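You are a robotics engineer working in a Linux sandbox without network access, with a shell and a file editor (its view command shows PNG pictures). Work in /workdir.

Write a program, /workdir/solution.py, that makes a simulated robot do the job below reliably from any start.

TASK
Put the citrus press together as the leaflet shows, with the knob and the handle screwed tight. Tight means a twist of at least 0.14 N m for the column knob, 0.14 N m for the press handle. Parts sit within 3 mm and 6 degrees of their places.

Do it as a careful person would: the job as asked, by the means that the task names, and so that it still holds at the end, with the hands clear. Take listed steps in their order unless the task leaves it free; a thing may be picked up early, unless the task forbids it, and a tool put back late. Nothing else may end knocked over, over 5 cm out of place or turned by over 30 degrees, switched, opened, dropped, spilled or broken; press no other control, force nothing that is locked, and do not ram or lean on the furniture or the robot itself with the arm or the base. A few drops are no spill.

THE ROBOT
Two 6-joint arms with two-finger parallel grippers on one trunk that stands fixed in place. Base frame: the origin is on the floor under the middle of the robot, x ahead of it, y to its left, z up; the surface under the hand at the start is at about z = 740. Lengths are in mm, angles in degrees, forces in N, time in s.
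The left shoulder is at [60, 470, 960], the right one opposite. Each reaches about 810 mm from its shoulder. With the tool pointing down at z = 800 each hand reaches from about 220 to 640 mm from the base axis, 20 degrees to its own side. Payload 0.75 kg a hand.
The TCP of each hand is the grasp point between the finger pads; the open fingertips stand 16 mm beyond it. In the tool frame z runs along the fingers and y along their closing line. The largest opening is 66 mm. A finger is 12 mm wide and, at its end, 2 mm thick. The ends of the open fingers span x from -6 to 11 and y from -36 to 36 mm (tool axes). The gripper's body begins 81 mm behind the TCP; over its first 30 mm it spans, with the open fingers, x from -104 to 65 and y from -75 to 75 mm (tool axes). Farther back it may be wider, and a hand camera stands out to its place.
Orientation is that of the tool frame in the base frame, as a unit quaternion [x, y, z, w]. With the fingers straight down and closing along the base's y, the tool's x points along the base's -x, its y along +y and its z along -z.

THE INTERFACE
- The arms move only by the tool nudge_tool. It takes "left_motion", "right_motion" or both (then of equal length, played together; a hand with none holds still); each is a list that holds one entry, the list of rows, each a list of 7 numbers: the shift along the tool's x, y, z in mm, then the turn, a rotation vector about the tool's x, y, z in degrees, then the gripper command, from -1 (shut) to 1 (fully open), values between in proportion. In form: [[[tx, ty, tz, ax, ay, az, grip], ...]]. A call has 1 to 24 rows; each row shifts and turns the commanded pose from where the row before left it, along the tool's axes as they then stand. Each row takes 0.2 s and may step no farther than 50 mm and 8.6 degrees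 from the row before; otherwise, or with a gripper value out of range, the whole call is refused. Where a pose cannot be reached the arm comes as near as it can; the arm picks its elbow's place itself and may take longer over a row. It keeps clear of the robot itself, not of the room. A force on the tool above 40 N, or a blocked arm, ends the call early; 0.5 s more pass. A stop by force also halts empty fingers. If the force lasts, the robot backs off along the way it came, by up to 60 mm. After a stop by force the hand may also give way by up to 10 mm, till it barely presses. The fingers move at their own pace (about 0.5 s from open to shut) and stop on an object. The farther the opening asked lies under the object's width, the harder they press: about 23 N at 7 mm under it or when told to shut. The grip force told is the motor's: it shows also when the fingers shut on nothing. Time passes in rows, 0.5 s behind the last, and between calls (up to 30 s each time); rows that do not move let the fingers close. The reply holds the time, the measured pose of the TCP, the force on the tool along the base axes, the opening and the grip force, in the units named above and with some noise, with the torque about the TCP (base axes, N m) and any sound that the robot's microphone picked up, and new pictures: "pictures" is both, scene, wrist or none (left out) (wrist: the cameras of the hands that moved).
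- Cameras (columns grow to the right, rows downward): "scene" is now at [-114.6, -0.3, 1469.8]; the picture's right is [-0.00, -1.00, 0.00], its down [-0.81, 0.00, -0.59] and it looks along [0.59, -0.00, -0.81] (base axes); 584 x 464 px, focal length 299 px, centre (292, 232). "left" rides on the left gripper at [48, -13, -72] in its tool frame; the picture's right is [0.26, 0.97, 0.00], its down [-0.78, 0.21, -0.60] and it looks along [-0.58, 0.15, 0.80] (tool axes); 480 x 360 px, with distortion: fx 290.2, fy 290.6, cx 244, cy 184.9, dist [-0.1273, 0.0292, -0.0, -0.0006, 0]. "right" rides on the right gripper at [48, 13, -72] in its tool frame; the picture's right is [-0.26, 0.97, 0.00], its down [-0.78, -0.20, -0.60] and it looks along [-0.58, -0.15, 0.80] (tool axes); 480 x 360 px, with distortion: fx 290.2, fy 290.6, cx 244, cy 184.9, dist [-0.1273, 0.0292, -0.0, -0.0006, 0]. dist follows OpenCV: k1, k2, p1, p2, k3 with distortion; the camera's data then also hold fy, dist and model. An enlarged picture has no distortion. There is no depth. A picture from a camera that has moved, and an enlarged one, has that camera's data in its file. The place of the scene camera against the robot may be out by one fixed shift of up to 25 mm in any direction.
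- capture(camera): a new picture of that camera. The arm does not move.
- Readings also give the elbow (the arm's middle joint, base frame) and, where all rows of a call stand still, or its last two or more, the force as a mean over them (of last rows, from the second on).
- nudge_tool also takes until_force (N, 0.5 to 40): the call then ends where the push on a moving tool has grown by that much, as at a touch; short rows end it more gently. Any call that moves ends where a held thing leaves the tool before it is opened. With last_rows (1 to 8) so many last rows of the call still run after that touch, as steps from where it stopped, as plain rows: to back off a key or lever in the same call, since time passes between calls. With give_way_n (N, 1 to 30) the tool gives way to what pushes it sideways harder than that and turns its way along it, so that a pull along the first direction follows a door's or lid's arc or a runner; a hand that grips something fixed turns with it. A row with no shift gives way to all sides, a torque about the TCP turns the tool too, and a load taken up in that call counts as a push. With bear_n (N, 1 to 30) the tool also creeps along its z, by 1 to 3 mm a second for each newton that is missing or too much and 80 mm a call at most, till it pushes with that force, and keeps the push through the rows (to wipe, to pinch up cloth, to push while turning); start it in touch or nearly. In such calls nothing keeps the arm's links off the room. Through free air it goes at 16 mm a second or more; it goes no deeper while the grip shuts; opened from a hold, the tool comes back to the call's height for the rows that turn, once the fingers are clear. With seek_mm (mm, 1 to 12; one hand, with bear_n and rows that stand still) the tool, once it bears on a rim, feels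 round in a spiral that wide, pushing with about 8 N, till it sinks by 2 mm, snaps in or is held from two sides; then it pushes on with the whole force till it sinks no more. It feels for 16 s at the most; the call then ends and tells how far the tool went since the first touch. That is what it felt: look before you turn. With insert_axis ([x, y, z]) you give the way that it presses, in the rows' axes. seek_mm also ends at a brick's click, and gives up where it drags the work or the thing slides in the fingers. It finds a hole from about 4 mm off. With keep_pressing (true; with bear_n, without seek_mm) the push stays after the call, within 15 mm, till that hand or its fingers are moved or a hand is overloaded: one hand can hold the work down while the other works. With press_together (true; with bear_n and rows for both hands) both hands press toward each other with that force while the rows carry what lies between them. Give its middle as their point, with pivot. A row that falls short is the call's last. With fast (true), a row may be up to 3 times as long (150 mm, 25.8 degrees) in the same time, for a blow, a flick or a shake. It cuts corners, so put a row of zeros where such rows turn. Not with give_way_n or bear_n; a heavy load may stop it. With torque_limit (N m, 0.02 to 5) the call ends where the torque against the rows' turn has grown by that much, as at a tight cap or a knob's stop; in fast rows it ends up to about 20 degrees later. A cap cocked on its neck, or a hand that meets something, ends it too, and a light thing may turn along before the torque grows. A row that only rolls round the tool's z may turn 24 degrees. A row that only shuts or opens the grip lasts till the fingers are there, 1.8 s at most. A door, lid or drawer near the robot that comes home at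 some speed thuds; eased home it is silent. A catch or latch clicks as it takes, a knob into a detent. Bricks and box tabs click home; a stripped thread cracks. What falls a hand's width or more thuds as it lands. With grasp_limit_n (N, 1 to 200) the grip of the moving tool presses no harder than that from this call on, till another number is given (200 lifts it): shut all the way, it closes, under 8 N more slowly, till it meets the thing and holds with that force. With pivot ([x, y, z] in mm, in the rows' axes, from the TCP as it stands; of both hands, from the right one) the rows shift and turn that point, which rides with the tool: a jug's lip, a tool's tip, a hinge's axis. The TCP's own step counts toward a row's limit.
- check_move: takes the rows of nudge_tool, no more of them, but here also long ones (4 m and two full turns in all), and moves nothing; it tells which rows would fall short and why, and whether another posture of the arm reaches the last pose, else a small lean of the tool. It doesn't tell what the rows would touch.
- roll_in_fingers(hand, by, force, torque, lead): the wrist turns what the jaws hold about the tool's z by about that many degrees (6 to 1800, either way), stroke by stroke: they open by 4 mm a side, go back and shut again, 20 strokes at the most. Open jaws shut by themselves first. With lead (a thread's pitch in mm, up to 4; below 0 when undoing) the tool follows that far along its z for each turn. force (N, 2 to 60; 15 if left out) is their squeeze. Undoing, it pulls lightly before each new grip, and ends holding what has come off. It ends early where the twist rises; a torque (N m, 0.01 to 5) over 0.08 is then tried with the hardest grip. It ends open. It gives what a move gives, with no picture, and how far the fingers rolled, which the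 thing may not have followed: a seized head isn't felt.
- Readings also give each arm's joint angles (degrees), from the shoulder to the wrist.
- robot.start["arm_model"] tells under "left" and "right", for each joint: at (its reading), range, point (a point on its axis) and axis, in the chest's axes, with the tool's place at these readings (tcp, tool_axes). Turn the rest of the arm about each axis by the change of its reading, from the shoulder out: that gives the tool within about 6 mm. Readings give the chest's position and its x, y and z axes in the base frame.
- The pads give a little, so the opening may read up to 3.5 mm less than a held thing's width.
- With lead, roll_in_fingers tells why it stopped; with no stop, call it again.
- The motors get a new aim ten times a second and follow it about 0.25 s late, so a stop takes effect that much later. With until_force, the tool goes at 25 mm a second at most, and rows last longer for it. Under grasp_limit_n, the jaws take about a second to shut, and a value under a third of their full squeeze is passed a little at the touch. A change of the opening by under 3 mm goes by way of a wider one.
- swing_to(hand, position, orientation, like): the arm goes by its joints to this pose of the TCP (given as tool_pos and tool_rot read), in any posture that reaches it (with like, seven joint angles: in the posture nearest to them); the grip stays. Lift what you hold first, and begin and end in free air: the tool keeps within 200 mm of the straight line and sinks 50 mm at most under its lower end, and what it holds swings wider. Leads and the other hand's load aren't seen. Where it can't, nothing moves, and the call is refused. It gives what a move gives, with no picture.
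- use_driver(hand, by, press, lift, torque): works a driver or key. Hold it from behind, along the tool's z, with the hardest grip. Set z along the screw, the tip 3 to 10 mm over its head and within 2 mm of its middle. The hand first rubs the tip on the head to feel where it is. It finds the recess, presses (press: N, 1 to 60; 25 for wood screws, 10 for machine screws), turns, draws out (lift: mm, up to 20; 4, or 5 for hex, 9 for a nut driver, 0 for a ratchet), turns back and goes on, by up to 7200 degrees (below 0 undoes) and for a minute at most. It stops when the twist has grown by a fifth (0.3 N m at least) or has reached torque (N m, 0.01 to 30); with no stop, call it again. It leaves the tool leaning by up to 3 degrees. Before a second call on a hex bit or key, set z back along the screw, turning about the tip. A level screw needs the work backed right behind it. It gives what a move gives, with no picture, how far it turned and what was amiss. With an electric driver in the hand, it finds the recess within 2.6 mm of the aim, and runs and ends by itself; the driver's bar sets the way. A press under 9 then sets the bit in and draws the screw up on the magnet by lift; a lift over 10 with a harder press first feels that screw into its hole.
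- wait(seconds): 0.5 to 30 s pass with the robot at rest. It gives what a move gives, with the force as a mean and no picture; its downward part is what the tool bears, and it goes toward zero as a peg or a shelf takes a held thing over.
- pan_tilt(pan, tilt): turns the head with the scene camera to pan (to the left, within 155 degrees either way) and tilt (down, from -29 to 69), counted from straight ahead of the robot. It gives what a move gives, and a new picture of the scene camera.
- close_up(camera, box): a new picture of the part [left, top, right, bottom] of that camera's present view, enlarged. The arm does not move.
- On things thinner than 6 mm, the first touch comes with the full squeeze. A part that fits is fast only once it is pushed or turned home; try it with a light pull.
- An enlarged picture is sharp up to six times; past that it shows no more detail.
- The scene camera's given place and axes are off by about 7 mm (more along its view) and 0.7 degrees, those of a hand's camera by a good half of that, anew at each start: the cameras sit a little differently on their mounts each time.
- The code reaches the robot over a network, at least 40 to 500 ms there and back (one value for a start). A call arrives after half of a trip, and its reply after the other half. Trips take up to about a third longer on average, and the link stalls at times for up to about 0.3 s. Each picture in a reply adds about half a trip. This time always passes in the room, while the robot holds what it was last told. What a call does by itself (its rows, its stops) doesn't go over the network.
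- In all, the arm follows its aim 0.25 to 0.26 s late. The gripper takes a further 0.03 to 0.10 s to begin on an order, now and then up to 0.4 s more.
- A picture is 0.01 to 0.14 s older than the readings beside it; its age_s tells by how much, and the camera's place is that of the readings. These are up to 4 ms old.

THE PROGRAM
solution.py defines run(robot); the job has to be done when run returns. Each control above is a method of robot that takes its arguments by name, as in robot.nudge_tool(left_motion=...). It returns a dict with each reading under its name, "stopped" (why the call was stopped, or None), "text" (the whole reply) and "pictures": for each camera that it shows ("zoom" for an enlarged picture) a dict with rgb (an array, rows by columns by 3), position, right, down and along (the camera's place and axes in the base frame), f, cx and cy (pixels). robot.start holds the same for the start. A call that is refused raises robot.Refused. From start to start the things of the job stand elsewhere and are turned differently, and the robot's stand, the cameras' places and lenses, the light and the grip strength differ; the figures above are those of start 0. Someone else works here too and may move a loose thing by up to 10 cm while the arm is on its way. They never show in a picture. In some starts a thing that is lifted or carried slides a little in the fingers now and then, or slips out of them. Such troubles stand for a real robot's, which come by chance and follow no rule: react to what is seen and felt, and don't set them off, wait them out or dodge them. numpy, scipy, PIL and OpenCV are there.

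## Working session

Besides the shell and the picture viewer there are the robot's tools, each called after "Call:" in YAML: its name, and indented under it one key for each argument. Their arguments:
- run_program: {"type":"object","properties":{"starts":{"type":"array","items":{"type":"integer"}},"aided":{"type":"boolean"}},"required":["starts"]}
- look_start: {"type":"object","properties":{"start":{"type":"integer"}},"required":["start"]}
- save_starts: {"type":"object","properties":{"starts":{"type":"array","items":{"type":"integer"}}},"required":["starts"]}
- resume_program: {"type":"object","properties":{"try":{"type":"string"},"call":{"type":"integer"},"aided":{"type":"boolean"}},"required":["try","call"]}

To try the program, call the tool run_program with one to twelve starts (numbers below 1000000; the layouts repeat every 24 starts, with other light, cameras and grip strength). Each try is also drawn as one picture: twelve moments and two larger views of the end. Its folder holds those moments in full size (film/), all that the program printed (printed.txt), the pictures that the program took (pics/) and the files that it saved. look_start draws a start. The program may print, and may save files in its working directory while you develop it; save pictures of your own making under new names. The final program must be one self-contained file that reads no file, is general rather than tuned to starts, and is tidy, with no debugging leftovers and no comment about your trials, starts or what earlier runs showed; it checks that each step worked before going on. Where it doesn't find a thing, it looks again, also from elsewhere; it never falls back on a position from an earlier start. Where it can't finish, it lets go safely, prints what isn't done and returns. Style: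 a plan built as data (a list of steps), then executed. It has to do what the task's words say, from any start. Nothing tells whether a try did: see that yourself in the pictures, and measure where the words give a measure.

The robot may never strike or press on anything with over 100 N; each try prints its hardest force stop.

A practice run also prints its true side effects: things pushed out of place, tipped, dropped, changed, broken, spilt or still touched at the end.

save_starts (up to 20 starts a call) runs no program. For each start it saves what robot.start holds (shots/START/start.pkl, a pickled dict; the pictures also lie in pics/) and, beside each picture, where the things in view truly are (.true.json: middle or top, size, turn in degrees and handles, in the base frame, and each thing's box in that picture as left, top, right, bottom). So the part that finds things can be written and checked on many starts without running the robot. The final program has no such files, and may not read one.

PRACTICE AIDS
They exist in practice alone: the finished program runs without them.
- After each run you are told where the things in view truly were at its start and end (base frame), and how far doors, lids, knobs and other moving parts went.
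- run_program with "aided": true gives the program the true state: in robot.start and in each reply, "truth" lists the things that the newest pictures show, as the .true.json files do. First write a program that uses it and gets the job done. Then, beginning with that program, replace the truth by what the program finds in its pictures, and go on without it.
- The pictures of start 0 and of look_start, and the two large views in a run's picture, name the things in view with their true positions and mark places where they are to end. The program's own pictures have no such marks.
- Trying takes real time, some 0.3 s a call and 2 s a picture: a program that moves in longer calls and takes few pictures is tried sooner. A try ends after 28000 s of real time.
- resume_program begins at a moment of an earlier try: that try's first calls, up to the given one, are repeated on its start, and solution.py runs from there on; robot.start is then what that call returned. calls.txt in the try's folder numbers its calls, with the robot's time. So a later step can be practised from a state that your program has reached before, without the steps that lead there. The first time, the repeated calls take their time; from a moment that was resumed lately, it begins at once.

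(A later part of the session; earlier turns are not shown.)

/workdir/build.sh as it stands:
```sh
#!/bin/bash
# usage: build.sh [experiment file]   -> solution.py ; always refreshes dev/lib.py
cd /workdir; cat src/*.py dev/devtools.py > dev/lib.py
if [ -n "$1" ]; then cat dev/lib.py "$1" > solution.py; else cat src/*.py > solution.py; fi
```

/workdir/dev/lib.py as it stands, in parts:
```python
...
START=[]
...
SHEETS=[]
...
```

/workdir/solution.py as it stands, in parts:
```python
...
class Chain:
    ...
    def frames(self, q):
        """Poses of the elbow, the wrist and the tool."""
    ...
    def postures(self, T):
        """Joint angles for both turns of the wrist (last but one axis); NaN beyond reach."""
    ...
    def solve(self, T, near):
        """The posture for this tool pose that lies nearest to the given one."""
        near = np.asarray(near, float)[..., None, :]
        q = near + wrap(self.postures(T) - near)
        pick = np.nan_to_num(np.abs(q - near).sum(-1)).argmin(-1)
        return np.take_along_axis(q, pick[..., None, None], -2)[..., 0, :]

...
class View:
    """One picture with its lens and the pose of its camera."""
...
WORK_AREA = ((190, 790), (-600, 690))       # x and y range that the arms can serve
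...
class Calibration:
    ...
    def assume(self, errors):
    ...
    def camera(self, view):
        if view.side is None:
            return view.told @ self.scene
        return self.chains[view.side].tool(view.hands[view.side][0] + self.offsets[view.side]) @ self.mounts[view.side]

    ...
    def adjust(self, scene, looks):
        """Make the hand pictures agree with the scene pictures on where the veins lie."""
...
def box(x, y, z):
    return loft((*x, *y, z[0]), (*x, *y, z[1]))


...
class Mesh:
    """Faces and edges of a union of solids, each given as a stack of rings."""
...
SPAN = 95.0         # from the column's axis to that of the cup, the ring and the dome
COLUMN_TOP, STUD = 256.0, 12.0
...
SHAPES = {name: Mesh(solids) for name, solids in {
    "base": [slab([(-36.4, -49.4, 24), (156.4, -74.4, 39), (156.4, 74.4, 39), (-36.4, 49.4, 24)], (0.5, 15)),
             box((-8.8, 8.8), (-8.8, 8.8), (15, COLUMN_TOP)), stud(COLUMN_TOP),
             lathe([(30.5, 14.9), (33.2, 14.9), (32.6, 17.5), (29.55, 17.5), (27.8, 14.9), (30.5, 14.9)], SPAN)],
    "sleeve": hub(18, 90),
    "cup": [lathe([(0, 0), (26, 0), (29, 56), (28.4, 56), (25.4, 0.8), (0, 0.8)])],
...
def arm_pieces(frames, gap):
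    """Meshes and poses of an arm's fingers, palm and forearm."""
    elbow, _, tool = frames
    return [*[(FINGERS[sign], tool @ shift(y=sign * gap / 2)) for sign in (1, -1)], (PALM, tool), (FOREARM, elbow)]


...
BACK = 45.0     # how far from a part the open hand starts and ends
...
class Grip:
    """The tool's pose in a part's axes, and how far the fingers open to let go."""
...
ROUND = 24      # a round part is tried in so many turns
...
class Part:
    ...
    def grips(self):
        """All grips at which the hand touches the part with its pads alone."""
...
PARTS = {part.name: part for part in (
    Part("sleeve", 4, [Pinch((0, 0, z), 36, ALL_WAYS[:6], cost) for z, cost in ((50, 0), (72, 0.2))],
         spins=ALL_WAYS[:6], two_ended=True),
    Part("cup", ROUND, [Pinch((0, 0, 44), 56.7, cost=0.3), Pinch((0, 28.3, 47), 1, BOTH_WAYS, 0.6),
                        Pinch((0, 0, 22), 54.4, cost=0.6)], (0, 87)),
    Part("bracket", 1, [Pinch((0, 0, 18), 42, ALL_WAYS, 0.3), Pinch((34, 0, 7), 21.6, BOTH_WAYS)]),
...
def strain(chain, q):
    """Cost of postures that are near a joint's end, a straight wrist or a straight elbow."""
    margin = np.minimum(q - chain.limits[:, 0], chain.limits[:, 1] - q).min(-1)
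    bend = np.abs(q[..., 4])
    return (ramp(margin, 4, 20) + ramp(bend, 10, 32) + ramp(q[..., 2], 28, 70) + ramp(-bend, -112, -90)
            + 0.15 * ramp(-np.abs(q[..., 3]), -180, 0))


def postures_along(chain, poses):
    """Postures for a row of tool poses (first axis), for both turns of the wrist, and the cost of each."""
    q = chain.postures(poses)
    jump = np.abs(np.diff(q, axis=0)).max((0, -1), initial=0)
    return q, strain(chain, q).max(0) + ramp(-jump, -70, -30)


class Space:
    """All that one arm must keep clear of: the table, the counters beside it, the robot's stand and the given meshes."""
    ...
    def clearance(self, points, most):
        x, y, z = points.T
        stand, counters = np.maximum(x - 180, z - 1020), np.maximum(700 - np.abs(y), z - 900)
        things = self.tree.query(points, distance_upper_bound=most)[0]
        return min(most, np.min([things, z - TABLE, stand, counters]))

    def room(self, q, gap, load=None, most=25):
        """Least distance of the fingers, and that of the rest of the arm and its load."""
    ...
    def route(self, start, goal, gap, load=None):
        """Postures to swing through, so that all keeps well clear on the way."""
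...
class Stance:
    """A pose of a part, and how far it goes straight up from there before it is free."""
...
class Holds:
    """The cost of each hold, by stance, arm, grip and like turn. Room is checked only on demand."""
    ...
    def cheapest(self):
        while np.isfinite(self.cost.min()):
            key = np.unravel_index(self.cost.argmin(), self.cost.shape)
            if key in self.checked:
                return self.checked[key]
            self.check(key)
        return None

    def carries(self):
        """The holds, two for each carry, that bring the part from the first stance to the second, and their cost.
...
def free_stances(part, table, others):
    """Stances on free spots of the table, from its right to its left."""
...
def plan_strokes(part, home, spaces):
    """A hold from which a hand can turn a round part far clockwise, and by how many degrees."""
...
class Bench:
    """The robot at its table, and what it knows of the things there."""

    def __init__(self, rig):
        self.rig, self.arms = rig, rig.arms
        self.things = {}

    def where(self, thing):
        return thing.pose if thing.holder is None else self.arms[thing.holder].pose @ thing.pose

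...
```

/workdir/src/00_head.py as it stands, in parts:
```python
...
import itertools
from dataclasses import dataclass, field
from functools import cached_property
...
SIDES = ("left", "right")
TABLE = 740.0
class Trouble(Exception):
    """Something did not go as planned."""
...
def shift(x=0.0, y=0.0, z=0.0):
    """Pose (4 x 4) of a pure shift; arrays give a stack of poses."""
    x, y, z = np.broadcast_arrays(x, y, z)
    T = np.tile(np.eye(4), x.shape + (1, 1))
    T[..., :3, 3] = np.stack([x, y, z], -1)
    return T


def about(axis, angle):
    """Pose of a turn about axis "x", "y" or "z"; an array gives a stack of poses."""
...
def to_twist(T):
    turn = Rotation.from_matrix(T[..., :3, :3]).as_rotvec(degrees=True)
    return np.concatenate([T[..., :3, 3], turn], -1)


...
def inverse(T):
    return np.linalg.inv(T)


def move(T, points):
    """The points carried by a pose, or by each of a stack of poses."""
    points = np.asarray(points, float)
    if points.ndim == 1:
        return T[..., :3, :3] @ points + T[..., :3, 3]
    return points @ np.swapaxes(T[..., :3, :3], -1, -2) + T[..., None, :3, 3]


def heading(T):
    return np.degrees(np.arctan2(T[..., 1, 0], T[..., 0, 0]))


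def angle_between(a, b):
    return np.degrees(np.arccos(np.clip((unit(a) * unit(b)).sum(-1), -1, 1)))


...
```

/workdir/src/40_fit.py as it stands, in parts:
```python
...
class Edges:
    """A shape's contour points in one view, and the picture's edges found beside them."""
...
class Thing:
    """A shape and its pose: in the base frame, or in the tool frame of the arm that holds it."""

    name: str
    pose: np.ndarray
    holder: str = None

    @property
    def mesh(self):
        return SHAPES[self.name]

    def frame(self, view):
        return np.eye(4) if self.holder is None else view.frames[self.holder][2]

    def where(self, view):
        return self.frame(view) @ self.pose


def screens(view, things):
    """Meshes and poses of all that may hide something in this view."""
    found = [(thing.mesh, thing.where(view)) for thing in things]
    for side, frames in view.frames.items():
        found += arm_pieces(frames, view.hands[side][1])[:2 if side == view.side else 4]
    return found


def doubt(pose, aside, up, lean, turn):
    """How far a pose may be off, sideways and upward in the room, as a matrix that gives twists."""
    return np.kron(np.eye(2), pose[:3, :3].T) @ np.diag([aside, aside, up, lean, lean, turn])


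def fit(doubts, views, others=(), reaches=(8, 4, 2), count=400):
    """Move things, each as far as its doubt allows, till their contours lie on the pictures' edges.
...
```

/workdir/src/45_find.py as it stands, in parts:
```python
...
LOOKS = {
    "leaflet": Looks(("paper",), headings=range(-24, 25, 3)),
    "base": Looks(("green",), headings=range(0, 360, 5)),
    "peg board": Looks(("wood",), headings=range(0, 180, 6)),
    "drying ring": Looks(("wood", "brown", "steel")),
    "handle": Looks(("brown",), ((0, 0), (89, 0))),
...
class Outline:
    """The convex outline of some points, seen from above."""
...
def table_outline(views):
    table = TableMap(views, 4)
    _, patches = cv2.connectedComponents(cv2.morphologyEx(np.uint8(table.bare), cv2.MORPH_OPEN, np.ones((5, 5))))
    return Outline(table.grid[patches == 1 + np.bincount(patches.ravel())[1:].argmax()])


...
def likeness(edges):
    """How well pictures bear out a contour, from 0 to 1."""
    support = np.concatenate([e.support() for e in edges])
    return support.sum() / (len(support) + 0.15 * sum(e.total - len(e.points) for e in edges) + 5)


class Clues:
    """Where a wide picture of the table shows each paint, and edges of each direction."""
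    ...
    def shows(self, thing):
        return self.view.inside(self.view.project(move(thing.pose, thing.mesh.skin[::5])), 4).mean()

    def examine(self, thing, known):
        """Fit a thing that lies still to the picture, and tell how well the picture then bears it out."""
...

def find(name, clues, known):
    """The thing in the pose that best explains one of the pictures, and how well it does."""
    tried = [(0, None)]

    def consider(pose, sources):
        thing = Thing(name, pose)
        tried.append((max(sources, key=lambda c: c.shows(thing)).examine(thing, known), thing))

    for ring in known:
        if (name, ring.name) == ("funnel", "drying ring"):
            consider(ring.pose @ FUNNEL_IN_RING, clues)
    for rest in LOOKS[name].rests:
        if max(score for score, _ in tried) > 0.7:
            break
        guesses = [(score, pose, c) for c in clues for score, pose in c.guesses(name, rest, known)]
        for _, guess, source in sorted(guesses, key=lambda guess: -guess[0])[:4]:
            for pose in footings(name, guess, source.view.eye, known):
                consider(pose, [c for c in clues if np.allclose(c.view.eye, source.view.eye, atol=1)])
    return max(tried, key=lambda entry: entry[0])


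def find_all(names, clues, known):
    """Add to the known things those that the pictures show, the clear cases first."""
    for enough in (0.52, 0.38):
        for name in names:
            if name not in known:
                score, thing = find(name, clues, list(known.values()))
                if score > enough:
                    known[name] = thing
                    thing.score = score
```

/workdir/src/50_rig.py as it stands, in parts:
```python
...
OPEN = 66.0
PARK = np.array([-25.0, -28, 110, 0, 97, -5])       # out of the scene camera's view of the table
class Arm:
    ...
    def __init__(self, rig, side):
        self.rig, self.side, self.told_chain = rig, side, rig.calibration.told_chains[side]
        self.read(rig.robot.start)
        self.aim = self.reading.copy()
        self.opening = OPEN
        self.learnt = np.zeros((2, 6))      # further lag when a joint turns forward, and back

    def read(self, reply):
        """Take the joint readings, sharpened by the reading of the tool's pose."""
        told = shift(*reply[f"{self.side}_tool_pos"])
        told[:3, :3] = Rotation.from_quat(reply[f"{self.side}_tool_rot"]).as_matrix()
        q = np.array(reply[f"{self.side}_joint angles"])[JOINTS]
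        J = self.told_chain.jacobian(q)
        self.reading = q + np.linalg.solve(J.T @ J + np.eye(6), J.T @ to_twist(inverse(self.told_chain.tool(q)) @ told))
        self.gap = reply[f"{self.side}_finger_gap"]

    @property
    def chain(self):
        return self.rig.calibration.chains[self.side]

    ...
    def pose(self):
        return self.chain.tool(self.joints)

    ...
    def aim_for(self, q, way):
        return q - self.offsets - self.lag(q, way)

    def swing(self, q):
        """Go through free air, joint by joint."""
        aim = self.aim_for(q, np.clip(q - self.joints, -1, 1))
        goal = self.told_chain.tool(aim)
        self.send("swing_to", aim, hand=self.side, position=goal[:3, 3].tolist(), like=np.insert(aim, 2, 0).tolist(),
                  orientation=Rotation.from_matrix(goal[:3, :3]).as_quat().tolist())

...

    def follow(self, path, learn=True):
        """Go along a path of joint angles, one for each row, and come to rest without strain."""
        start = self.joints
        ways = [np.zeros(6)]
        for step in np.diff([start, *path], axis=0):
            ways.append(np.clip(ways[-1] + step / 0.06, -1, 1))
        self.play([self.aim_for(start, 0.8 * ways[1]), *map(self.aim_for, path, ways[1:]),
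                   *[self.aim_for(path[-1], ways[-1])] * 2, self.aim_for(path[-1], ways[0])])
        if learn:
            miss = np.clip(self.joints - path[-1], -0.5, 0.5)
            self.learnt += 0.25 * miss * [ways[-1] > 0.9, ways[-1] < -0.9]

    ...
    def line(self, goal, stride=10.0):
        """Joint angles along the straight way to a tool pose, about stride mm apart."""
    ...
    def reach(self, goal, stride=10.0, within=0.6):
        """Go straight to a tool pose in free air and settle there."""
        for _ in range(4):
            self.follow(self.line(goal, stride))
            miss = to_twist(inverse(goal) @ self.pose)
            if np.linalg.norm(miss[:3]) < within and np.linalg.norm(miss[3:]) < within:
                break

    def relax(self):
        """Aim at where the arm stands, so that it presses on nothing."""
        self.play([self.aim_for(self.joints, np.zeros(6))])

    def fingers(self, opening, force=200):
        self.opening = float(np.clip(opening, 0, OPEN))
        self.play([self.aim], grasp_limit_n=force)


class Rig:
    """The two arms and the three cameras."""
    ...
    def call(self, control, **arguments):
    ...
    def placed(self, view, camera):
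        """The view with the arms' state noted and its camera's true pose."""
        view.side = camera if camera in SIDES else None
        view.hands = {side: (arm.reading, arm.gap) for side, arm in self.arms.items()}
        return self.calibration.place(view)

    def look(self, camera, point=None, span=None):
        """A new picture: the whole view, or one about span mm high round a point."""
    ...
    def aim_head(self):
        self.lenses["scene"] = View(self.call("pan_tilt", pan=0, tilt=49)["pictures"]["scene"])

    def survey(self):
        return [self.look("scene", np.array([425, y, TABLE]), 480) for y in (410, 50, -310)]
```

```bash
cd /workdir && cp -r src tmp/old/src_before_work 2>/dev/null; rm src/70_work.py
python3 - <<'E'
import re
def sub(f,a,b):
    s=open(f).read(); assert s.count(a)==1,(f,a,s.count(a)); open(f,'w').write(s.replace(a,b))
sub('src/40_fit.py','''    holder: str = None
''','''    holder: str = None
    score: float = 0.0      # how well the pictures bore it out when it was found
''')
sub('src/45_find.py','''    tried = [(0, None)]

    def consider(pose, sources):
        thing = Thing(name, pose)
        tried.append((max(sources, key=lambda c: c.shows(thing)).examine(thing, known), thing))
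''','''    tried = [Thing(name, None)]

    def consider(pose, sources):
        tried.append(Thing(name, pose))
        tried[-1].score = examine(tried[-1], sources, known)
''')
sub('src/45_find.py','''def find(name, clues, known):
    """The thing in the pose that best explains one of the pictures, and how well it does."""''','''def examine(thing, clues, known):
    return max(clues, key=lambda c: c.shows(thing)).examine(thing, known)


def find(name, clues, known):
    """The thing in the pose that best explains one of the pictures."""''')
sub('src/45_find.py','max(score for score, _ in tried) > 0.7','max(thing.score for thing in tried) > 0.7')
sub('src/45_find.py','return max(tried, key=lambda entry: entry[0])','return max(tried, key=lambda thing: thing.score)')
sub('src/45_find.py','''                score, thing = find(name, clues, list(known.values()))
                if score > enough:
                    known[name] = thing
                    thing.score = score
''','''                thing = find(name, clues, list(known.values()))
                if thing.score > enough:
                    known[name] = thing


''')
sub('src/50_rig.py','''        self.gap = reply[f"{self.side}_finger_gap"]
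''','''        self.gap = reply[f"{self.side}_finger_gap"]
        self.torque = np.array(reply[f"{self.side}_ft_torque"])
''')
sub('src/50_rig.py','''    def follow(self, path, learn=True):
        """Go along a path of joint angles, one for each row, and come to rest without strain."""''','''    def follow(self, path, learn=True, strained=False):
        """Go along a path of joint angles, one for each row, and come to rest, as a rule without strain."""''')
sub('src/50_rig.py','self.aim_for(path[-1], ways[0])])','self.aim_for(path[-1], ways[-1 if strained else 0])])')
sub('src/50_rig.py','''        self.lenses["scene"] = View(self.call("pan_tilt", pan=0, tilt=49)["pictures"]["scene"])
''','''        self.lenses["scene"] = View(self.call("pan_tilt", pan=0, tilt=49)["pictures"]["scene"])

    def eye(self, camera):
        return self.placed(self.lenses[camera], camera).eye
''')
E
cat > src/60_bench.py <<'E'


# ---------------------------------------------------------------- keeping track of the things

CALIBRATION_POSTURES = np.array([
    [13, -13, 141, 32, 34, -19], [16, 20, 95, 0, 82, -81], [53, 23, 98, -31, 87, -81],
    [40, -6, 138, -52, 58, 5], [50, 2, 120, -18, 62, 52], [52, 5, 120, 8, 22, 72],
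    [-11, 16, 114, 56, 73, 101], [44, 10, 121, 103, -33, 11], [-8, 0, 140, -109, -50, -148]], float)
UNSEEN = Mesh([box(*WORK_AREA, (0, 105))], 14), shift(z=TABLE)      # where things not yet found may stand
LARGE = ("leaflet", "base")
CLEAR = 0.3         # the least likeness of a thing that a close picture shows


def other(side):
    return SIDES[1 - SIDES.index(side)]


class Bench:
    """The robot at its table, and what it knows of the things there."""

    def __init__(self, rig):
        self.rig, self.arms = rig, rig.arms
        self.things, self.mounted, self.table = {}, [], None

    def where(self, thing):
        return thing.pose if thing.holder is None else self.arms[thing.holder].pose @ thing.pose

    def middle(self, thing):
        return move(self.where(thing), thing.mesh.middle)

    def load(self, side):
        return next((thing for thing in self.things.values() if thing.holder == side), None)

    def others(self, name):
        return [thing for thing in self.things.values() if thing.name != name]

    def space(self, side, without=None, extra=()):
        """What stands in one arm's way."""
        arm = self.arms[other(side)]
        pieces = [(thing.mesh, self.where(thing)) for thing in self.others(without) if thing.holder != side]
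        return Space(self.arms[side], [*pieces, *arm_pieces(arm.chain.frames(arm.joints), arm.gap), *extra])

    def travel(self, side, goal, extra=()):
        """Bring an arm to a posture, round all that is in the way."""
        arm = self.arms[side]
        if np.abs(goal - arm.joints).max() > 3:
            arm.travel(self.space(side, extra=extra).route(arm.joints, goal, arm.gap, self.load(side)))

    def park(self, *sides):
        for side in sides:
            self.travel(side, PARK)

    def watch(self, side, point, elevation, extra=()):
        """Bring a hand's camera to see a point, if it can; a low view is taken across that of the scene camera."""
        arm = self.arms[side]
        way, rise, distance, roll, offset = (a.ravel() for a in np.meshgrid(
            np.arange(0, 360, 10), elevation + np.array([-12, 0, 12]), (190, 240, 300), (0, 90, 180, 270), (8, 20)))
        frame = shift(*point) @ about("z", way) @ about("y", 90 + rise) @ shift(z=-distance) @ about("z", roll - 90)
        q, cost = postures_along(arm.chain, [frame @ about("x", -offset) @ inverse(self.rig.calibration.mounts[side])])
        along = np.cos(np.radians(way) - np.arctan2(*(point - self.rig.eye("scene"))[1::-1])) * np.cos(np.radians(rise))
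        cost += (((rise - elevation) / 20) ** 2 + (distance / 400) ** 2 + 1.7 * along ** 2)[:, None]
        cost += 0.001 * np.abs(np.nan_to_num(q[0]) - arm.joints).sum(-1)
        space, between = self.space(side, extra=extra), self.space(side)
        for k, turn in zip(*np.unravel_index(cost.argsort(None)[:np.isfinite(cost).sum()], cost.shape)):
            sight = np.linspace(frame[k, :3, 3], point - 55 * frame[k, :3, 2], 16)
            if between.clearance(sight, 20) > 16 and min(space.room(q[0, k, turn], OPEN, most=30)) >= 30:
                self.travel(side, q[0, k, turn], [UNSEEN] if any(piece is UNSEEN for piece in extra) else [])
                return True
        return False

    def calibrate(self):
        """Let each hand look at the table from many sides, till cameras and arms agree."""
        for arm in self.arms.values():
            arm.swing(PARK)
        self.rig.aim_head()
        wide, scene, looks = self.rig.look("scene"), self.rig.survey(), []
        self.find_large(wide, scene)
        for change in (0, 4, -4):
            for side in SIDES:
                for q in CALIBRATION_POSTURES + change:
                    if min(self.space(side, extra=[UNSEEN]).room(q, OPEN, most=30)) >= 30:
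                        self.travel(side, q, [UNSEEN])
                        looks.append(self.rig.look(side))
                self.travel(side, PARK, [UNSEEN])
            good = self.rig.calibration.adjust(scene, looks)
            note("calibration", good, len(looks))
            if min(good.values()) >= 6:
                self.find_large(self.rig.calibration.place(wide), scene)
                return
        raise Trouble("the cameras could not be calibrated")

    def find_large(self, wide, scene):
        self.table, self.things = table_outline(scene), {}
        find_all(LARGE, [Clues(wide, self.table)], self.things)
        if "base" not in self.things:
            raise Trouble("the base is not to be seen")

    def carry_along(self, before, fitted=()):
        """Move the mounted parts as the base has moved from the given pose."""
        for thing in (self.things[name] for name in self.mounted):
            if thing not in fitted:
                thing.pose = self.things["base"].pose @ inverse(before) @ thing.pose

    def survey(self):
        """Look over the table; follow what has shifted, and seek what is no longer where it was."""
        self.park(*SIDES)
        clues = [Clues(view, self.table) for view in self.rig.survey()]
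        base = self.things["base"]
        before, base.pose = base.pose, shift(*base.pose[:2, 3], TABLE) @ about("z", heading(base.pose))
        self.carry_along(before)
        before = base.pose
        score = examine(base, clues, self.others("base"))
        note("base", round(score, 2), to_twist(inverse(before) @ base.pose))
        if score < 0.45:
            found = find("base", clues, [thing for thing in self.others("base") if thing.name not in self.mounted])
            base.pose = found.pose if found.score > score else base.pose
        self.carry_along(before)
        for thing in list(self.things.values()):
            if thing.name not in (*LARGE, *self.mounted):
                score = examine(copy.copy(thing), clues, self.others(thing.name))
                if score < 0.65 * thing.score:
                    note("gone", thing.name, round(score, 2), round(thing.score, 2))
                    del self.things[thing.name]
        find_all(LOOKS, clues, self.things)
        note_survey(self, clues)

    def refit(self, thing, views, spread, starts, reaches=(12, 6, 3, 2)):
        """Fit a thing to pictures from the best of several poses, and tell how well they then bear it out."""
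        trials = [Thing(thing.name, pose, thing.holder) for pose in starts]
        for trial in trials:
            free = doubt(self.where(trial), *spread)
            trial.score = likeness(fit({trial: free}, views, self.others(thing.name), reaches)[trial])
        best = max(trials, key=lambda trial: trial.score)
        thing.pose = best.pose
        note_fit(self, [thing], views, "refit", [round(trial.score, 2) for trial in trials])
        return best.score

    def close_up(self, camera, thing):
        return self.rig.look(camera, self.middle(thing), 2.2 * thing.mesh.radius + 50)

    def look_down(self, point):
        """A picture from over a point of the table, by the nearer hand if it can."""
        for side in SIDES[::1 if point[1] > 0 else -1]:
            self.park(other(side))
            if self.watch(side, point, 72, [UNSEEN]):
                return [self.rig.look(side, point, 260)]
        return []

    def search(self, name):
        """Seek a thing with the hands' cameras, all over the table."""
        for y, x in itertools.product((0, -200, 200, -400, 400), (380, 560)):
            for view in self.look_down(np.array([x, y, TABLE])):
                thing = find(name, [Clues(view, self.table)], self.others(name))
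                note("search", name, x, y, round(thing.score, 2))
                if thing.score > 0.5:
                    return thing
        raise Trouble(f"the {name} is nowhere to be seen")

    def locate(self, name):
        """Find a loose part and settle, from two sides, how it lies."""
        if name not in self.things:
            self.things[name] = self.search(name)
        thing = self.things[name]
        self.park(*SIDES)
        views = [self.close_up("scene", thing), *self.look_down(self.middle(thing))]
        poses = [thing.pose]
        if thing.score < 0.7:
            found = find(name, [Clues(views[-1], self.table)], self.others(name))
            note("again", name, round(found.score, 2))
            poses += [found.pose] * int(found.score > CLEAR)
        starts = [pose @ about("z", spin) for pose in poses for spin in PARTS[name].spins]
        if self.refit(thing, views, (4, 1, 0.5 if thing.pose[2, 2] > 0.99 else 4, 6), starts) < CLEAR:
            del self.things[name]
            raise Trouble(f"the {name} is not where it was")
        return thing
E
cat > src/70_work.py <<'E'


# ---------------------------------------------------------------- handling

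# Where to try the mouth of a hole, one place after the other.
PROBES = [(0, 0), (0, 0), (1.5, 0), (-1.5, 0), (0, 1.5), (0, -1.5), (0, 0), (2, 2), (-2, -2), (2, -2), (-2, 2)]
# How a thing may have slid in the fingers, in the tool's axes.
SLIDES = [*about("y", np.array([-24, -12, 12, 24])), *shift(x=np.array([-7, 7])), *shift(z=np.array([-7, 7]))]
PITCH = 1.25
LIGHT, FIRM = 14, 26        # grip limits for running a nut down, and for tightening it


class Fitter(Bench):
    """Picks parts up, puts them in their places and screws them tight."""

    def __init__(self, rig):
        super().__init__(rig)
        self.grips = {}         # side -> the grip that the hand has, or is about to take
        self.free_at = {}       # side -> height of the tool from which its load is free, while it is not

    def place(self, step):
        return self.things[step.on].pose @ shift(*step.at)

    def misfit(self, step):
        """Shift and turn by which a part is off its place, in that place's axes."""
        part = PARTS[step.part]
        twists = to_twist(inverse(self.place(step)) @ self.where(self.things[step.part]) @ inverse(part.alike))
        twist = twists[np.linalg.norm(twists[:, 3:], axis=1).argmin()]
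        return twist * [1, 1, 1, 1, 1, part.turns < ROUND]

    def plan(self, step):
        """The holds at both ends of the first carry that brings a part toward its place."""
        part, thing = PARTS[step.part], self.things[step.part]
        self.park(*SIDES)
        spaces = {side: self.space(side, step.part) for side in SIDES}
        off = self.misfit(step)
        start = Stance(thing.pose, step.rise - off[2]) if np.hypot(*off[:2]) < 15 else Stance(thing.pose)
        stances = [start, Stance(self.place(step) @ shift(z=step.thread), step.rise - step.thread)]
        holds, cost = Holds(part, part.grips, stances, spaces).carries()
        if cost > 3:
            spots = free_stances(part, self.table, self.others(step.part))
            holds, cost = Holds(part, part.grips, stances + spots, spaces).carries()
        if holds is None:
            raise Trouble(f"no hand has room to bring the {step.part} to its place")
        note_plan(step, holds, cost)
        return holds[0], holds[1].stance if len(holds) > 2 else None

    def approach(self, thing, hold):
        """Bring the open hand before a thing, and make sure that it is still there."""
        arm = self.arms[hold.side]
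        self.park(other(hold.side))
        arm.fingers(hold.grip.opening)
        self.travel(hold.side, hold.postures[0])
        views, before = [self.rig.look(hold.side), self.close_up("scene", thing)], self.middle(thing)
        score = self.refit(thing, views, (3, 1, 1, 3), [thing.pose])
        note("approach moved", self.middle(thing) - before)
        if score < CLEAR or np.linalg.norm(self.middle(thing) - before) > 8:
            del self.things[thing.name]
            raise Trouble(f"the {thing.name} is not where it was")
        self.grips[hold.side] = hold.grip

    def pick(self, thing, hold):
        """Grip a thing and lift it clear."""
        arm = self.arms[hold.side]
        self.approach(thing, hold)
        tool = thing.pose @ hold.turn @ hold.grip.pose
        arm.reach(tool @ shift(z=-BACK / 2), within=1.5)
        arm.reach(tool, within=1.2)
        note("at grip", to_twist(inverse(tool) @ arm.pose))
        arm.fingers(0)
        note("gap", arm.gap, hold.grip.width)
        thing.pose, thing.holder = inverse(arm.pose) @ thing.pose, hold.side
        self.free_at[hold.side] = arm.pose[2, 3] + hold.stance.rise
        self.lift(thing)

    def lift(self, thing):
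        """Bring a gripped thing straight up till it is free, and see how it lies in the fingers."""
        side, arm = thing.holder, self.arms[thing.holder]
        if abs(arm.gap - self.grips[side].width) < 5:
            if side in self.free_at:
                self.slide(thing, self.free_at[side] - arm.pose[2, 3])
                del self.free_at[side]
            if self.see_in_hand(thing, [self.rig.look(side), self.close_up("scene", thing)]):
                return
        del self.things[thing.name]
        self.let_go(side)
        raise Trouble(f"the {thing.name} is not in the hand")

    def see_in_hand(self, thing, views):
        before = thing.pose
        score = self.refit(thing, views, (3, 3, 4, 5), [before], (16, 8, 4, 2))
        if score < 0.5:
            starts = [thing.pose, *[slide @ before for slide in SLIDES],
                      *[before @ about("z", spin) for spin in PARTS[thing.name].spins[1:]]]
            score = self.refit(thing, views, (3, 3, 4, 5), starts, (16, 8, 4, 2))
        note("in hand", to_twist(thing.pose @ inverse(before)))
        return score > CLEAR

    def guide(self, thing, goal, stride=10.0, learn=True):
        """Move a held thing straight to a pose; returns by how much it stays off."""
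        arm = self.arms[thing.holder]
        arm.follow(arm.line(goal @ inverse(thing.pose), stride), learn)
        return self.middle(thing) - move(goal, thing.mesh.middle)

    def slide(self, thing, by, start=None):
        """Lead a held thing straight up or down, giving way to what guides it."""
        goal = self.where(thing) if start is None else start
        count = int(abs(by) / 45) + 1
        for _ in range(count):
            goal = shift(z=by / count) @ goal
            off = self.guide(thing, goal, 8, learn=False)
            note("slide", off)
            if abs(off[2]) > 12:
                raise Trouble(f"the {thing.name} jams")
            goal = shift(*off[:2] / 2) @ goal

    def let_go(self, side):
        """Open a hand and draw it back from what it was at."""
        arm, thing = self.arms[side], self.load(side)
        arm.relax()
        if thing:
            thing.pose, thing.holder = self.where(thing), None
        self.free_at.pop(side, None)
        arm.fingers(self.grips.pop(side).opening)
        arm.follow(arm.line(arm.pose @ shift(z=-BACK)))

    def bring(self, thing, stances):
        """Carry a held thing to over the best of some stances, and tell the hold there."""
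        side = thing.holder
        grip = replace(self.grips[side], pose=inverse(thing.pose))
        self.park(other(side))
        hold = Holds(PARTS[thing.name], [grip], stances, {side: self.space(side)}).cheapest()
        if hold is None:
            raise Trouble(f"the hand has no room to put the {thing.name} down")
        note("bring", hold.postures[4], hold.postures[-1])
        self.travel(side, hold.postures[-1])
        self.free_at[side] = self.arms[side].pose[2, 3]
        return hold

    def set_down(self, thing, stances):
        """Put a held thing on the table."""
        hold = self.bring(thing, stances)
        goal = hold.stance.pose @ hold.turn
        self.guide(thing, shift(z=25) @ goal)
        self.see_in_hand(thing, [self.rig.look(hold.side), self.close_up("scene", thing)])
        self.guide(thing, shift(z=10) @ goal)
        self.guide(thing, shift(z=-3) @ goal, 4, learn=False)
        self.let_go(hold.side)
        thing.pose = shift(z=TABLE - move(thing.pose, thing.mesh.hull)[:, 2].min()) @ thing.pose

    def sight(self, step, cameras, reaches=(4, 2)):
        """Measure a part together with the thing that it goes on, and tell how well the pictures bear it out."""
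        thing, support, base = self.things[step.part], self.things[step.on], self.things["base"]
        point, span = self.middle(thing) - [0, 0, 15], 1.7 * thing.mesh.radius + 60
        views = [self.rig.look(camera, point, span) for camera in cameras]
        if thing.holder:
            views.append(self.rig.look(thing.holder))
        before, doubts = base.pose, {thing: doubt(self.where(thing), 3, 3, 3, 5), support: doubt(support.pose, 2, 1, 0.3, 0.3)}
        note_before(doubts)
        edges = fit(doubts, views, self.things.values(), reaches)
        self.carry_along(before, doubts)
        note_fit(self, list(doubts), views, "sight", self.misfit(step))
        return min(likeness(edges[thing]), 1.5 * likeness(edges[support]))

    def mount(self, step):
        """Put a held part in its place under the eye of the other hand, and let go."""
        thing = self.things[step.part]
        hold = self.bring(thing, [Stance(self.place(step) @ shift(z=step.thread), step.rise - step.thread)])
        arm, watcher = self.arms[hold.side], other(hold.side)
        sweep = [piece for q in hold.postures for piece in arm_pieces(arm.chain.frames(q), OPEN)]
        watching = self.watch(watcher, move(self.place(step), [0, 0, step.mouth + 15]), 20, sweep)
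        cameras = ["scene", watcher] if watching else ["scene"]

        def over(height, aside=(0, 0)):
            return self.place(step) @ shift(*aside, height) @ hold.turn

        if self.sight(step, cameras, (16, 8, 4, 2)) < CLEAR:
            raise Trouble(f"the {step.part} or its place does not look as it should")
        depth = max(step.mouth - 9, step.thread - 3)
        for aside in PROBES:
            self.guide(thing, over(step.mouth + 8, aside))
            self.sight(step, cameras, (8, 4, 2))
            off = self.guide(thing, over(step.mouth + 4, aside))
            note("aim", off)
            off = self.guide(thing, over(depth, aside), 4, learn=False)
            note("entry", off)
            self.sight(step, cameras, (8, 4, 2))
            if self.misfit(step)[2] < max(depth + 4.5, step.thread + 2.5):
                break
        else:
            raise Trouble(f"the {step.part} does not go on")
        if depth > step.thread:
            self.slide(thing, -3 - depth, over(depth))
        self.let_go(hold.side)
        return cameras

    def sits(self, step, cameras):
        """Whether the pictures show a part in its place; one that is to be screwed may stand higher by its thread."""
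        score = self.sight(step, cameras, (12, 6, 3, 2))
        off = self.misfit(step)
        return (score > CLEAR and np.hypot(*off[:2]) < 2.4 and -3 < off[2] < step.thread + 2.5
                and np.linalg.norm(off[3:]) < 4.5)

    def stroke(self, step, hold, arc, force):
        """Grip a part, turn it clockwise, open and go back; returns the torque that showed at the end of the turn."""
        arm, thing = self.arms[hold.side], self.things[step.part]
        centre = shift(*thing.pose[:3, 3] - self.place(step)[:3, 3]) @ self.place(step) @ hold.turn

        def turn(angles, **options):
            path = [arm.joints]
            for angle in angles:
                path.append(arm.chain.solve(centre @ about("z", angle) @ hold.grip.pose, path[-1]))
            if not np.isfinite(path).all():
                raise Trouble(f"the {hold.side} arm cannot reach")
            arm.follow(path[1:], **options)
            return to_twist(inverse(centre @ about("z", angles[-1])) @ arm.pose @ inverse(hold.grip.pose))

        angles = np.linspace(0, -arc, arc // 5 + 1)
        arm.reach(centre @ hold.grip.pose, within=1.0)
        if force:
            arm.fingers(0, force)
            if abs(arm.gap - hold.grip.width) > 5:
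                raise Trouble(f"the {step.part} is not between the fingers")
        gap = arm.gap
        off = turn(angles[1:], learn=not force, strained=True)
        torque = arm.torque[2]
        note("stroke", force, gap, off[:3], arm.torque)
        arm.relax()
        arm.fingers(hold.grip.opening)
        turn(angles[-2::-1])
        return torque

    def screw(self, step):
        """Run a part down its thread, stroke by stroke, and go on till it bears the twist asked for."""
        thing = self.things[step.part]
        self.park(*SIDES)
        spaces = {side: self.space(side, step.part) for side in SIDES}
        hold, arc = plan_strokes(PARTS[step.part], self.place(step) @ shift(z=step.thread / 2), spaces)
        note_plan(step, [hold], arc)
        arm, watcher = self.arms[hold.side], other(hold.side)
        self.approach(thing, hold)
        sweep = [piece for q in hold.postures[::3] for piece in arm_pieces(arm.chain.frames(q), OPEN)]
        cameras = ["scene", hold.side] + [watcher] * self.watch(watcher, self.middle(thing), 15, sweep)
        for turns in range(14):
            if self.sight(step, cameras, (8, 4, 2)) < CLEAR:
                raise Trouble(f"the {step.part} does not look as it should")
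            if turns * PITCH < step.thread - 1 and self.misfit(step)[2] > 1:
                for _ in range(0, 360, arc):
                    self.stroke(step, hold, arc, LIGHT)
                continue
            idle = np.mean([self.stroke(step, hold, arc, 0) for _ in range(2)])
            twists = [abs(self.stroke(step, hold, arc, FIRM) - idle) for _ in range(0, max(360, 3 * arc), arc)]
            note("twists", np.array(twists))
            if np.median(twists[-3:]) > 1.2 * step.twist and self.misfit(step)[2] < 2.5:
                self.let_go(hold.side)
                return
        raise Trouble(f"the {step.part} does not come tight")

    def recover(self):
        """Get both hands clear after a trouble; a part that is still held stays in the hand."""
        for side in SIDES:
            try:
                if self.load(side):
                    self.lift(self.load(side))
                elif side in self.grips:
                    self.let_go(side)
            except Trouble as trouble:
                print(f"Also, {trouble}.")

    def put_aside(self, thing):
        self.set_down(thing, free_stances(PARTS[thing.name], self.table, self.others(thing.name)))

    def fit_part(self, step):
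        """One try at bringing a part from where it is to its place; tells whether it sits there."""
        thing = self.things.get(step.part)
        if thing is None or thing.holder is None:
            self.survey()
            thing = self.locate(step.part)
            take, halfway = self.plan(step)
            self.pick(thing, take)
            if halfway:
                self.set_down(thing, [halfway])
                return False
        return self.sits(step, self.mount(step))

    def do(self, step):
        """Carry out one step, trying again after each trouble."""
        for attempt in range(10):
            try:
                if step.part not in self.mounted and self.fit_part(step):
                    self.mounted.append(step.part)
                    note_state(self, step.part + "_on")
                if step.part in self.mounted:
                    if step.twist:
                        self.screw(step)
                        note_state(self, step.part + "_tight")
                    return
            except Trouble as trouble:
                print(f"With the {step.part}: {trouble}.")
                self.recover()
        raise Trouble(f"the {step.part} could not be fitted")
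E
cat > src/75_job.py <<'E'


# ---------------------------------------------------------------- the job

@dataclass
class Step:
    """A part, the thing it goes on, and its place in that thing's axes."""

    part: str
    on: str
    at: tuple
    mouth: float            # how far above its place the part begins to be guided
    rise: float             # how far above its place it is free
    thread: float = 0.0     # how far it is screwed down
    twist: float = 0.0      # and how tight, in N m


PLAN = [
    Step("sleeve", "base", (0, 0, 16), 240, 264),
    Step("cup", "base", (SPAN, 0, 16), 3, 40),
    Step("bracket", "base", (0, 0, 106), 150, 174),
    Step("funnel", "bracket", (SPAN, 0, -25.8), 14, 48),
    Step("strainer", "funnel", (0, 0, 36.2), 16, 36),
    Step("spring", "base", (0, 0, 134), 122, 146),
    Step("head", "base", (0, 0, 209), 47, 71),
    Step("knob", "base", (0, 0, COLUMN_TOP), STUD, 30, thread=6, twist=0.14),
    Step("handle", "head", (85, 0, 43.6), STUD, 30, thread=6, twist=0.14),
]


def run(robot):
    fitter, to_do = Fitter(Rig(robot)), list(PLAN)
    try:
        fitter.calibrate()
        while to_do:
            fitter.do(to_do[0])
            del to_do[0]
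        fitter.park(*SIDES)
        print("The press is put together.")
    except Trouble as trouble:
        print(f"Giving up: {trouble}. Not done: {', '.join(step.part for step in to_do)}.")
E
sed -i 's/from dataclasses import dataclass, field/from dataclasses import dataclass, replace/' src/00_head.py
cp dev/devtools.py tmp/old/devtools_old.py
cat > dev/devtools.py <<'E'


# ======== dev tools
import pickle, time, traceback, os
np.set_printoptions(precision=1,suppress=True,linewidth=190)
LOG=[]; SHEETS=[]; START=[]; CALLS=[0]; NOTEFILE=[]; BEFORE={}; T0=time.time()
class Rec:
    def __init__(s,robot):
        s._r=robot; s.start=robot.start; s.Refused=robot.Refused; LOG.append(('start',{},robot.start))
    def __getattr__(s,name):
        def f(**k):
            try: r=getattr(s._r,name)(**k)
            except s.Refused as e: note('REFUSED',name,e); raise
            LOG.append((name,k,r)); CALLS[0]+=1
            if r.get('stopped') or r.get('sound'): note('!!',name,r.get('stopped'),r.get('sound')); _print(CALLS[0],name,str(r.get('stopped'))[:70],r.get('sound'))
            return r
        return f
_print=print
def print(*a,**k):
    _print(*a,**k)
    if LOG: note('PRINT',*a)
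def now(): return next(r['t'] for _,_,r in LOG[::-1] if 't' in r)
def note(*a):
    if not LOG: return
    if not NOTEFILE: NOTEFILE.append(open('notes.txt','w'))
    _print(f'{CALLS[0]} {now():.0f}s',*a,file=NOTEFILE[0],flush=True)
def truth():
    t={}
    for _,_,r in LOG:
        for x in r.get('truth',[]): t[x['name']]=x
    return t
NAMES={'press base':'base','juice cup':'cup','spacer sleeve':'sleeve','ring bracket':'bracket','juice funnel':'funnel','strainer cone':'strainer','coil spring':'spring','press head':'head','column knob':'knob','press handle':'handle','drying ring':'drying ring','peg board':'peg board'}
def from_truth(tr):
    out={}
    for k,t in tr.items():
        if k=='leaflet': out[k]=Thing(k,shift(*t['centre'][:2],TABLE)@about('z',t['yaw']+90)@shift(-95))
        if k not in NAMES: continue
        n=NAMES[k]; yaw=t['yaw']-(90 if n in('base','bracket','head','peg board') else 0)+(90 if n=='peg board' else 0)
        out[n]=Thing(n,shift(*t['centre'])@about('z',yaw)@about('y',t.get('tilt',0))@shift(*-SHAPES[n].middle))
    return out
def draw(edges,size=460,gamma=.7,focus=None,pad=1.3):
    v=edges[0].view; P=np.concatenate([e.pixels for e in edges]) if focus is None else focus
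    if len(P)<2: P=np.array([[0,0],v.size])
    c=(P.min(0)+P.max(0))/2; r=max((P.max(0)-P.min(0)).max()/2*pad,40); k=size/2/r; M=np.array([[k,0,size/2-k*c[0]],[0,k,size/2-k*c[1]]])
    im=cv2.warpAffine((255*(v.rgb[...,::-1]/255.)**gamma).astype(np.uint8),M,(size,size),flags=cv2.INTER_CUBIC)
    for e in edges:
        for p,ss in zip(e.pixels,e.support()): cv2.circle(im,tuple(np.round((M[:,:2]@p+M[:,2])*8).astype(int).tolist()),7,(0,255,255) if ss>.4 else (255,0,255),-1,cv2.LINE_AA,3)
    return im
def sheet(ims,cols,name):
    ims=list(ims)+[np.zeros_like(ims[0])]*(-len(ims)%cols); cv2.imwrite(name,np.vstack([np.hstack(ims[i:i+cols]) for i in range(0,len(ims),cols)]))
def note_before(doubts):
    BEFORE.clear(); BEFORE.update({t.name:t.pose for t in doubts})
def note_fit(b,things,views,label,extra):
    if not LOG: return
    E=[[Edges(v,v.pose,t.mesh,t.where(v),screens(v,b.others(t.name)),2,300) for t in things] for v in views]
    if label=='sight':
        d=[np.r_[move(t.pose,t.mesh.middle)-move(BEFORE[t.name],t.mesh.middle),np.linalg.norm(to_twist(inverse(BEFORE[t.name])@t.pose)[3:])] for t in things]; extra=f'{extra} moved {d[0]} {d[1]}'
    note(label,things[0].name,extra,'like',*['/'.join(f'{100*likeness([e[i]]):.0f}' for e in E) for i in range(len(things))])
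    for j,e in enumerate(E):
        im=draw(e,400); cv2.putText(im,f'{CALLS[0]} {label} {things[0].name} {views[j].side}',(4,16),0,.5,(0,255,0),1); cv2.imwrite(f'fit_{CALLS[0]:04d}_{j}.jpg',im)
def note_survey(b,clues):
    note('survey',' '.join(f'{k[:4]}{t.score*100:.0f}'+(f'T{angle_between(t.pose[:3,2],np.array([0,0,1.])):.0f}' if t.pose[2,2]<.99 else '') for k,t in b.things.items() if k not in b.mounted),'missing',[k for k in LOOKS if k not in b.things],f'cpu {time.process_time():.0f} real {time.time()-T0:.0f}')
def note_plan(step,holds,cost):
    note('PLAN',step.part,*[f'{h.side[0].upper()}{angle_between(h.grip.pose[:3,2],np.array([0,0,-1.])):.0f}w{h.grip.width:.0f}' for h in holds[::2]],f'{cost:.1f}',holds[0].postures[min(4,len(holds[0].postures)-1)])
def note_state(b,name):
    rig=b.rig; lens=[r['pictures']['scene'] for m,_,r in LOG if m=='pan_tilt'] or START[1:]
    d={k:v for k,v in b.__dict__.items() if k not in('rig','arms','things','table','grips')}
    pickle.dump(dict(errors=rig.calibration.errors,start={k:v for k,v in START[0].items() if k!='truth'},n=CALLS[0],things={k:(t.name,t.pose,t.holder,t.score) for k,t in b.things.items()},
        arms={s:(a.aim,a.opening,a.learnt) for s,a in rig.arms.items()},lens=lens[-1],rest=d,table=b.table.sides,grips={s:g.__dict__ for s,g in b.grips.items()}),open(f'state_{name}.pkl','wb'))
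    note('STATE',name)
def restore(robot,state):
    d=pickle.load(open(state,'rb')); START.extend([d['start'],d['lens']]); first=robot.start; robot.start=d['start']; CALLS[0]=d['n']
    rig=Rig(robot); rig.calibration.assume(d['errors']); rig.lenses['scene']=View(d['lens'])
    for s,a in rig.arms.items(): a.aim,a.opening,a.learnt=d['arms'][s]
    b=Fitter(rig); b.things={k:Thing(*v) for k,v in d['things'].items()}; b.__dict__.update(d['rest']); b.table=Outline.__new__(Outline); b.table.sides=d['table']; b.grips={s:Grip(**g) for s,g in d['grips'].items()}
    return b
def resume(robot,state):
    b=restore(robot,state); b.rig.call('wait',seconds=.5); return b
def guarded(f):
    def run(robot):
        rec=Rec(robot)
        try: f(rec)
        except Exception: print(traceback.format_exc()[-900:])
        note(f'END cpu {time.process_time():.0f} real {time.time()-T0:.0f}'); pickle.dump(LOG,open('log.pkl','wb'))
    return run
E
cat > dev/full.py <<'E'
_run=run
@guarded
def run(robot):
    START.append(robot.start); _run(robot)
E
./build.sh dev/full.py && python3 -c "
import solution" && python3 -m pyflakes solution.py 2>&1 | head
```

```text
python3.13: No module named pyflakes
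```

Call:
run_program:
  starts: [0,3,5]
  aided: true

```text
start 0: the program ran to its end; ended at 1834 s after 872 calls; force stops 0; side effects: none; picture: runs/021_start0/film.png
truly, at the start (base frame, mm): press base middle [500.0, 18.0, 874.0], turned -81.0 degrees; juice cup middle [322.0, 28.0, 768.0], turned 64.0 degrees; spacer sleeve middle [571.0, 224.0, 785.0], turned -171.0 degrees; ring bracket middle [440.0, 262.0, 754.0], turned -110.0 degrees; juice funnel middle [410.0, -329.0, 764.0], turned -159.0 degrees; strainer cone middle [548.0, -146.0, 761.0], turned 117.0 degrees; coil spring middle [663.0, 152.0, 777.0], turned -63.0 degrees; press head middle [498.0, 421.0, 768.0], turned -90.0 degrees; column knob middle [449.0, -144.0, 754.0], turned -97.0 degrees; press handle middle [559.0, -395.0, 789.0], turned -16.0 degrees; drying ring middle [381.0, -229.0, 760.0], turned 90.0 degrees; peg board middle [548.0, -295.0, 751.0], turned -90.0 degrees
truly, at the end (base frame, mm): press base middle [500.0, 18.0, 874.0], turned -81.0 degrees; juice cup middle [467.0, 12.0, 784.0], turned 148.0 degrees; spacer sleeve middle [560.0, 28.0, 801.0], turned -171.0 degrees; ring bracket middle [499.0, 18.0, 859.0], turned -81.0 degrees; juice funnel middle [466.0, 13.0, 844.0], turned -6.0 degrees; strainer cone middle [465.0, 14.0, 878.0], turned -176.0 degrees; coil spring middle [663.0, 152.0, 777.0], turned -63.0 degrees; press head middle [423.0, 478.0, 768.0], turned -80.0 degrees; column knob middle [449.0, -144.0, 754.0], turned -97.0 degrees; press handle middle [559.0, -395.0, 789.0], turned -16.0 degrees; red napkin middle [527.0, 819.0, 758.0]; yellow bitters bottle middle [323.0, -860.0, 807.0], turned 6.0 degrees
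With the strainer: the strainer is nowhere to be seen.
With the strainer: the strainer is nowhere to be seen.
With the strainer: the strainer is nowhere to be seen.
With the strainer: the strainer is nowhere to be seen.
With the strainer: the strainer is nowhere to be seen.
With the strainer: the strainer is nowhere to be seen.
With the strainer: the strainer is nowhere to be seen.
With the strainer: the strainer is nowhere to be seen.
With the strainer: the strainer is nowhere to be seen.
Giving up: the strainer could not be fitted. Not done: strainer, spring, head, knob, handle.

start 3: the program ran to its end; ended at 545 s after 281 calls; force stops 0; side effects: cp bracket is still touched; picture: runs/021_start3/film.png
truly, at the start (base frame, mm): press base middle [451.0, 70.0, 874.0], turned -90.0 degrees; juice cup middle [330.0, -58.0, 768.0], turned -108.0 degrees; spacer sleeve middle [316.0, 116.0, 785.0], turned -78.0 degrees; ring bracket middle [428.0, 267.0, 754.0], turned 47.0 degrees; juice funnel middle [332.0, -280.0, 764.0], turned -172.0 degrees; strainer cone middle [478.0, -100.0, 761.0], turned 152.0 degrees; coil spring middle [593.0, 213.0, 777.0], turned 42.0 degrees; press head middle [446.0, 427.0, 768.0], turned -92.0 degrees; column knob middle [455.0, -369.0, 754.0], turned -147.0 degrees; press handle middle [532.0, -344.0, 789.0], turned 85.0 degrees; drying ring middle [353.0, -180.0, 760.0], turned 90.0 degrees; peg board middle [498.0, -245.0, 751.0], turned -90.0 degrees; leaflet middle [671.0, -223.0, 873.0], turned -87.0 degrees
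truly, at the end (base frame, mm): press base middle [451.0, 70.0, 874.0], turned -90.0 degrees; juice cup middle [418.0, 69.0, 784.0], turned -90.0 degrees; spacer sleeve middle [511.0, 70.0, 801.0], turned -89.0 degrees; ring bracket middle [530.0, 68.0, 1157.0], turned -35.0 degrees; juice funnel middle [332.0, -280.0, 764.0], turned -172.0 degrees; strainer cone middle [478.0, -100.0, 761.0], turned 152.0 degrees; coil spring middle [593.0, 213.0, 777.0], turned 42.0 degrees; press head middle [446.0, 427.0, 768.0], turned -92.0 degrees; column knob middle [455.0, -369.0, 754.0], turned -147.0 degrees; press handle middle [532.0, -344.0, 789.0], turned 85.0 degrees; yellow bitters bottle middle [273.0, -810.0, 807.0], turned 6.0 degrees; green bitters bottle middle [363.0, -810.0, 807.0], turned -6.0 degrees
With the bracket: swing_to was refused: it found no way there; nothing moved.
With the bracket: swing_to was refused: it found no way there; nothing moved.
With the bracket: swing_to was refused: it found no way there; nothing moved.
With the bracket: swing_to was refused: it found no way there; nothing moved.
With the bracket: swing_to was refused: it found no way there; nothing moved.
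With the bracket: swing_to was refused: it found no way there; nothing moved.
With the bracket: swing_to was refused: it found no way there; nothing moved.
With the bracket: swing_to was refused: it found no way there; nothing moved.
With the bracket: swing_to was refused: it found no way there; nothing moved.
With the bracket: swing_to was refused: it found no way there; nothing moved.
Giving up: the bracket could not be fitted. Not done: bracket, funnel, strainer, spring, head, knob, handle.

start 5: the program ran to its end; ended at 1506 s after 780 calls; force stops 0; side effects: none; picture: runs/021_start5/film.png
truly, at the start (base frame, mm): press base middle [451.0, 120.0, 874.0], turned -90.0 degrees; juice cup middle [659.0, 193.0, 768.0], turned 166.0 degrees; spacer sleeve middle [298.0, 144.0, 785.0], turned 119.0 degrees; ring bracket middle [378.0, 360.0, 754.0], turned -131.0 degrees; juice funnel middle [334.0, -78.0, 770.0], turned 102.0 degrees; strainer cone middle [549.0, 277.0, 761.0], turned -166.0 degrees; coil spring middle [559.0, 438.0, 777.0], turned 108.0 degrees; press head middle [455.0, 535.0, 768.0], turned -81.0 degrees; column knob middle [464.0, -47.0, 754.0], turned -42.0 degrees; press handle middle [335.0, 14.0, 789.0], turned -76.0 degrees; drying ring middle [334.0, -78.0, 760.0], turned 102.0 degrees; peg board middle [495.0, -142.0, 751.0], turned -99.0 degrees; leaflet middle [654.0, -181.0, 873.0], turned -89.0 degrees
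truly, at the end (base frame, mm): press base middle [451.0, 120.0, 874.0], turned -90.0 degrees; juice cup middle [417.0, 120.0, 784.0], turned -152.0 degrees; spacer sleeve middle [511.0, 120.0, 801.0], turned 180.0 degrees; ring bracket middle [450.0, 120.0, 859.0], turned -90.0 degrees; juice funnel middle [417.0, 119.0, 844.0], turned 140.0 degrees; strainer cone middle [417.0, 120.0, 878.0], turned 165.0 degrees; coil spring middle [559.0, 438.0, 777.0], turned 108.0 degrees; press head middle [455.0, 535.0, 768.0], turned -81.0 degrees; column knob middle [464.0, -47.0, 754.0], turned -42.0 degrees; press handle middle [335.0, 14.0, 789.0], turned -76.0 degrees; yellow bitters bottle middle [273.0, -760.0, 807.0], turned 6.0 degrees; green bitters bottle middle [363.0, -760.0, 807.0], turned -6.0 degrees; red bitters bottle middle [273.0, -845.0, 807.0], turned -20.0 degrees; purple bitters bottle middle [363.0, -845.0, 807.0], turned 20.0 degrees
With the funnel: the funnel is not in the hand.
With the funnel: the funnel is not in the hand.
With the strainer: no hand has room to bring the strainer to its place.
With the strainer: the strainer is not where it was.
With the strainer: no hand has room to bring the strainer to its place.
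With the strainer: no hand has room to bring the strainer to its place.
With the strainer: the strainer is not where it was.
With the strainer: no hand has room to bring the strainer to its place.
With the strainer: no hand has room to bring the strainer to its place.
With the strainer: no hand has room to bring the strainer to its place.
With the strainer: no hand has room to bring the strainer to its place.
Giving up: the strainer could not be fitted. Not done: strainer, spring, head, knob, handle.
```

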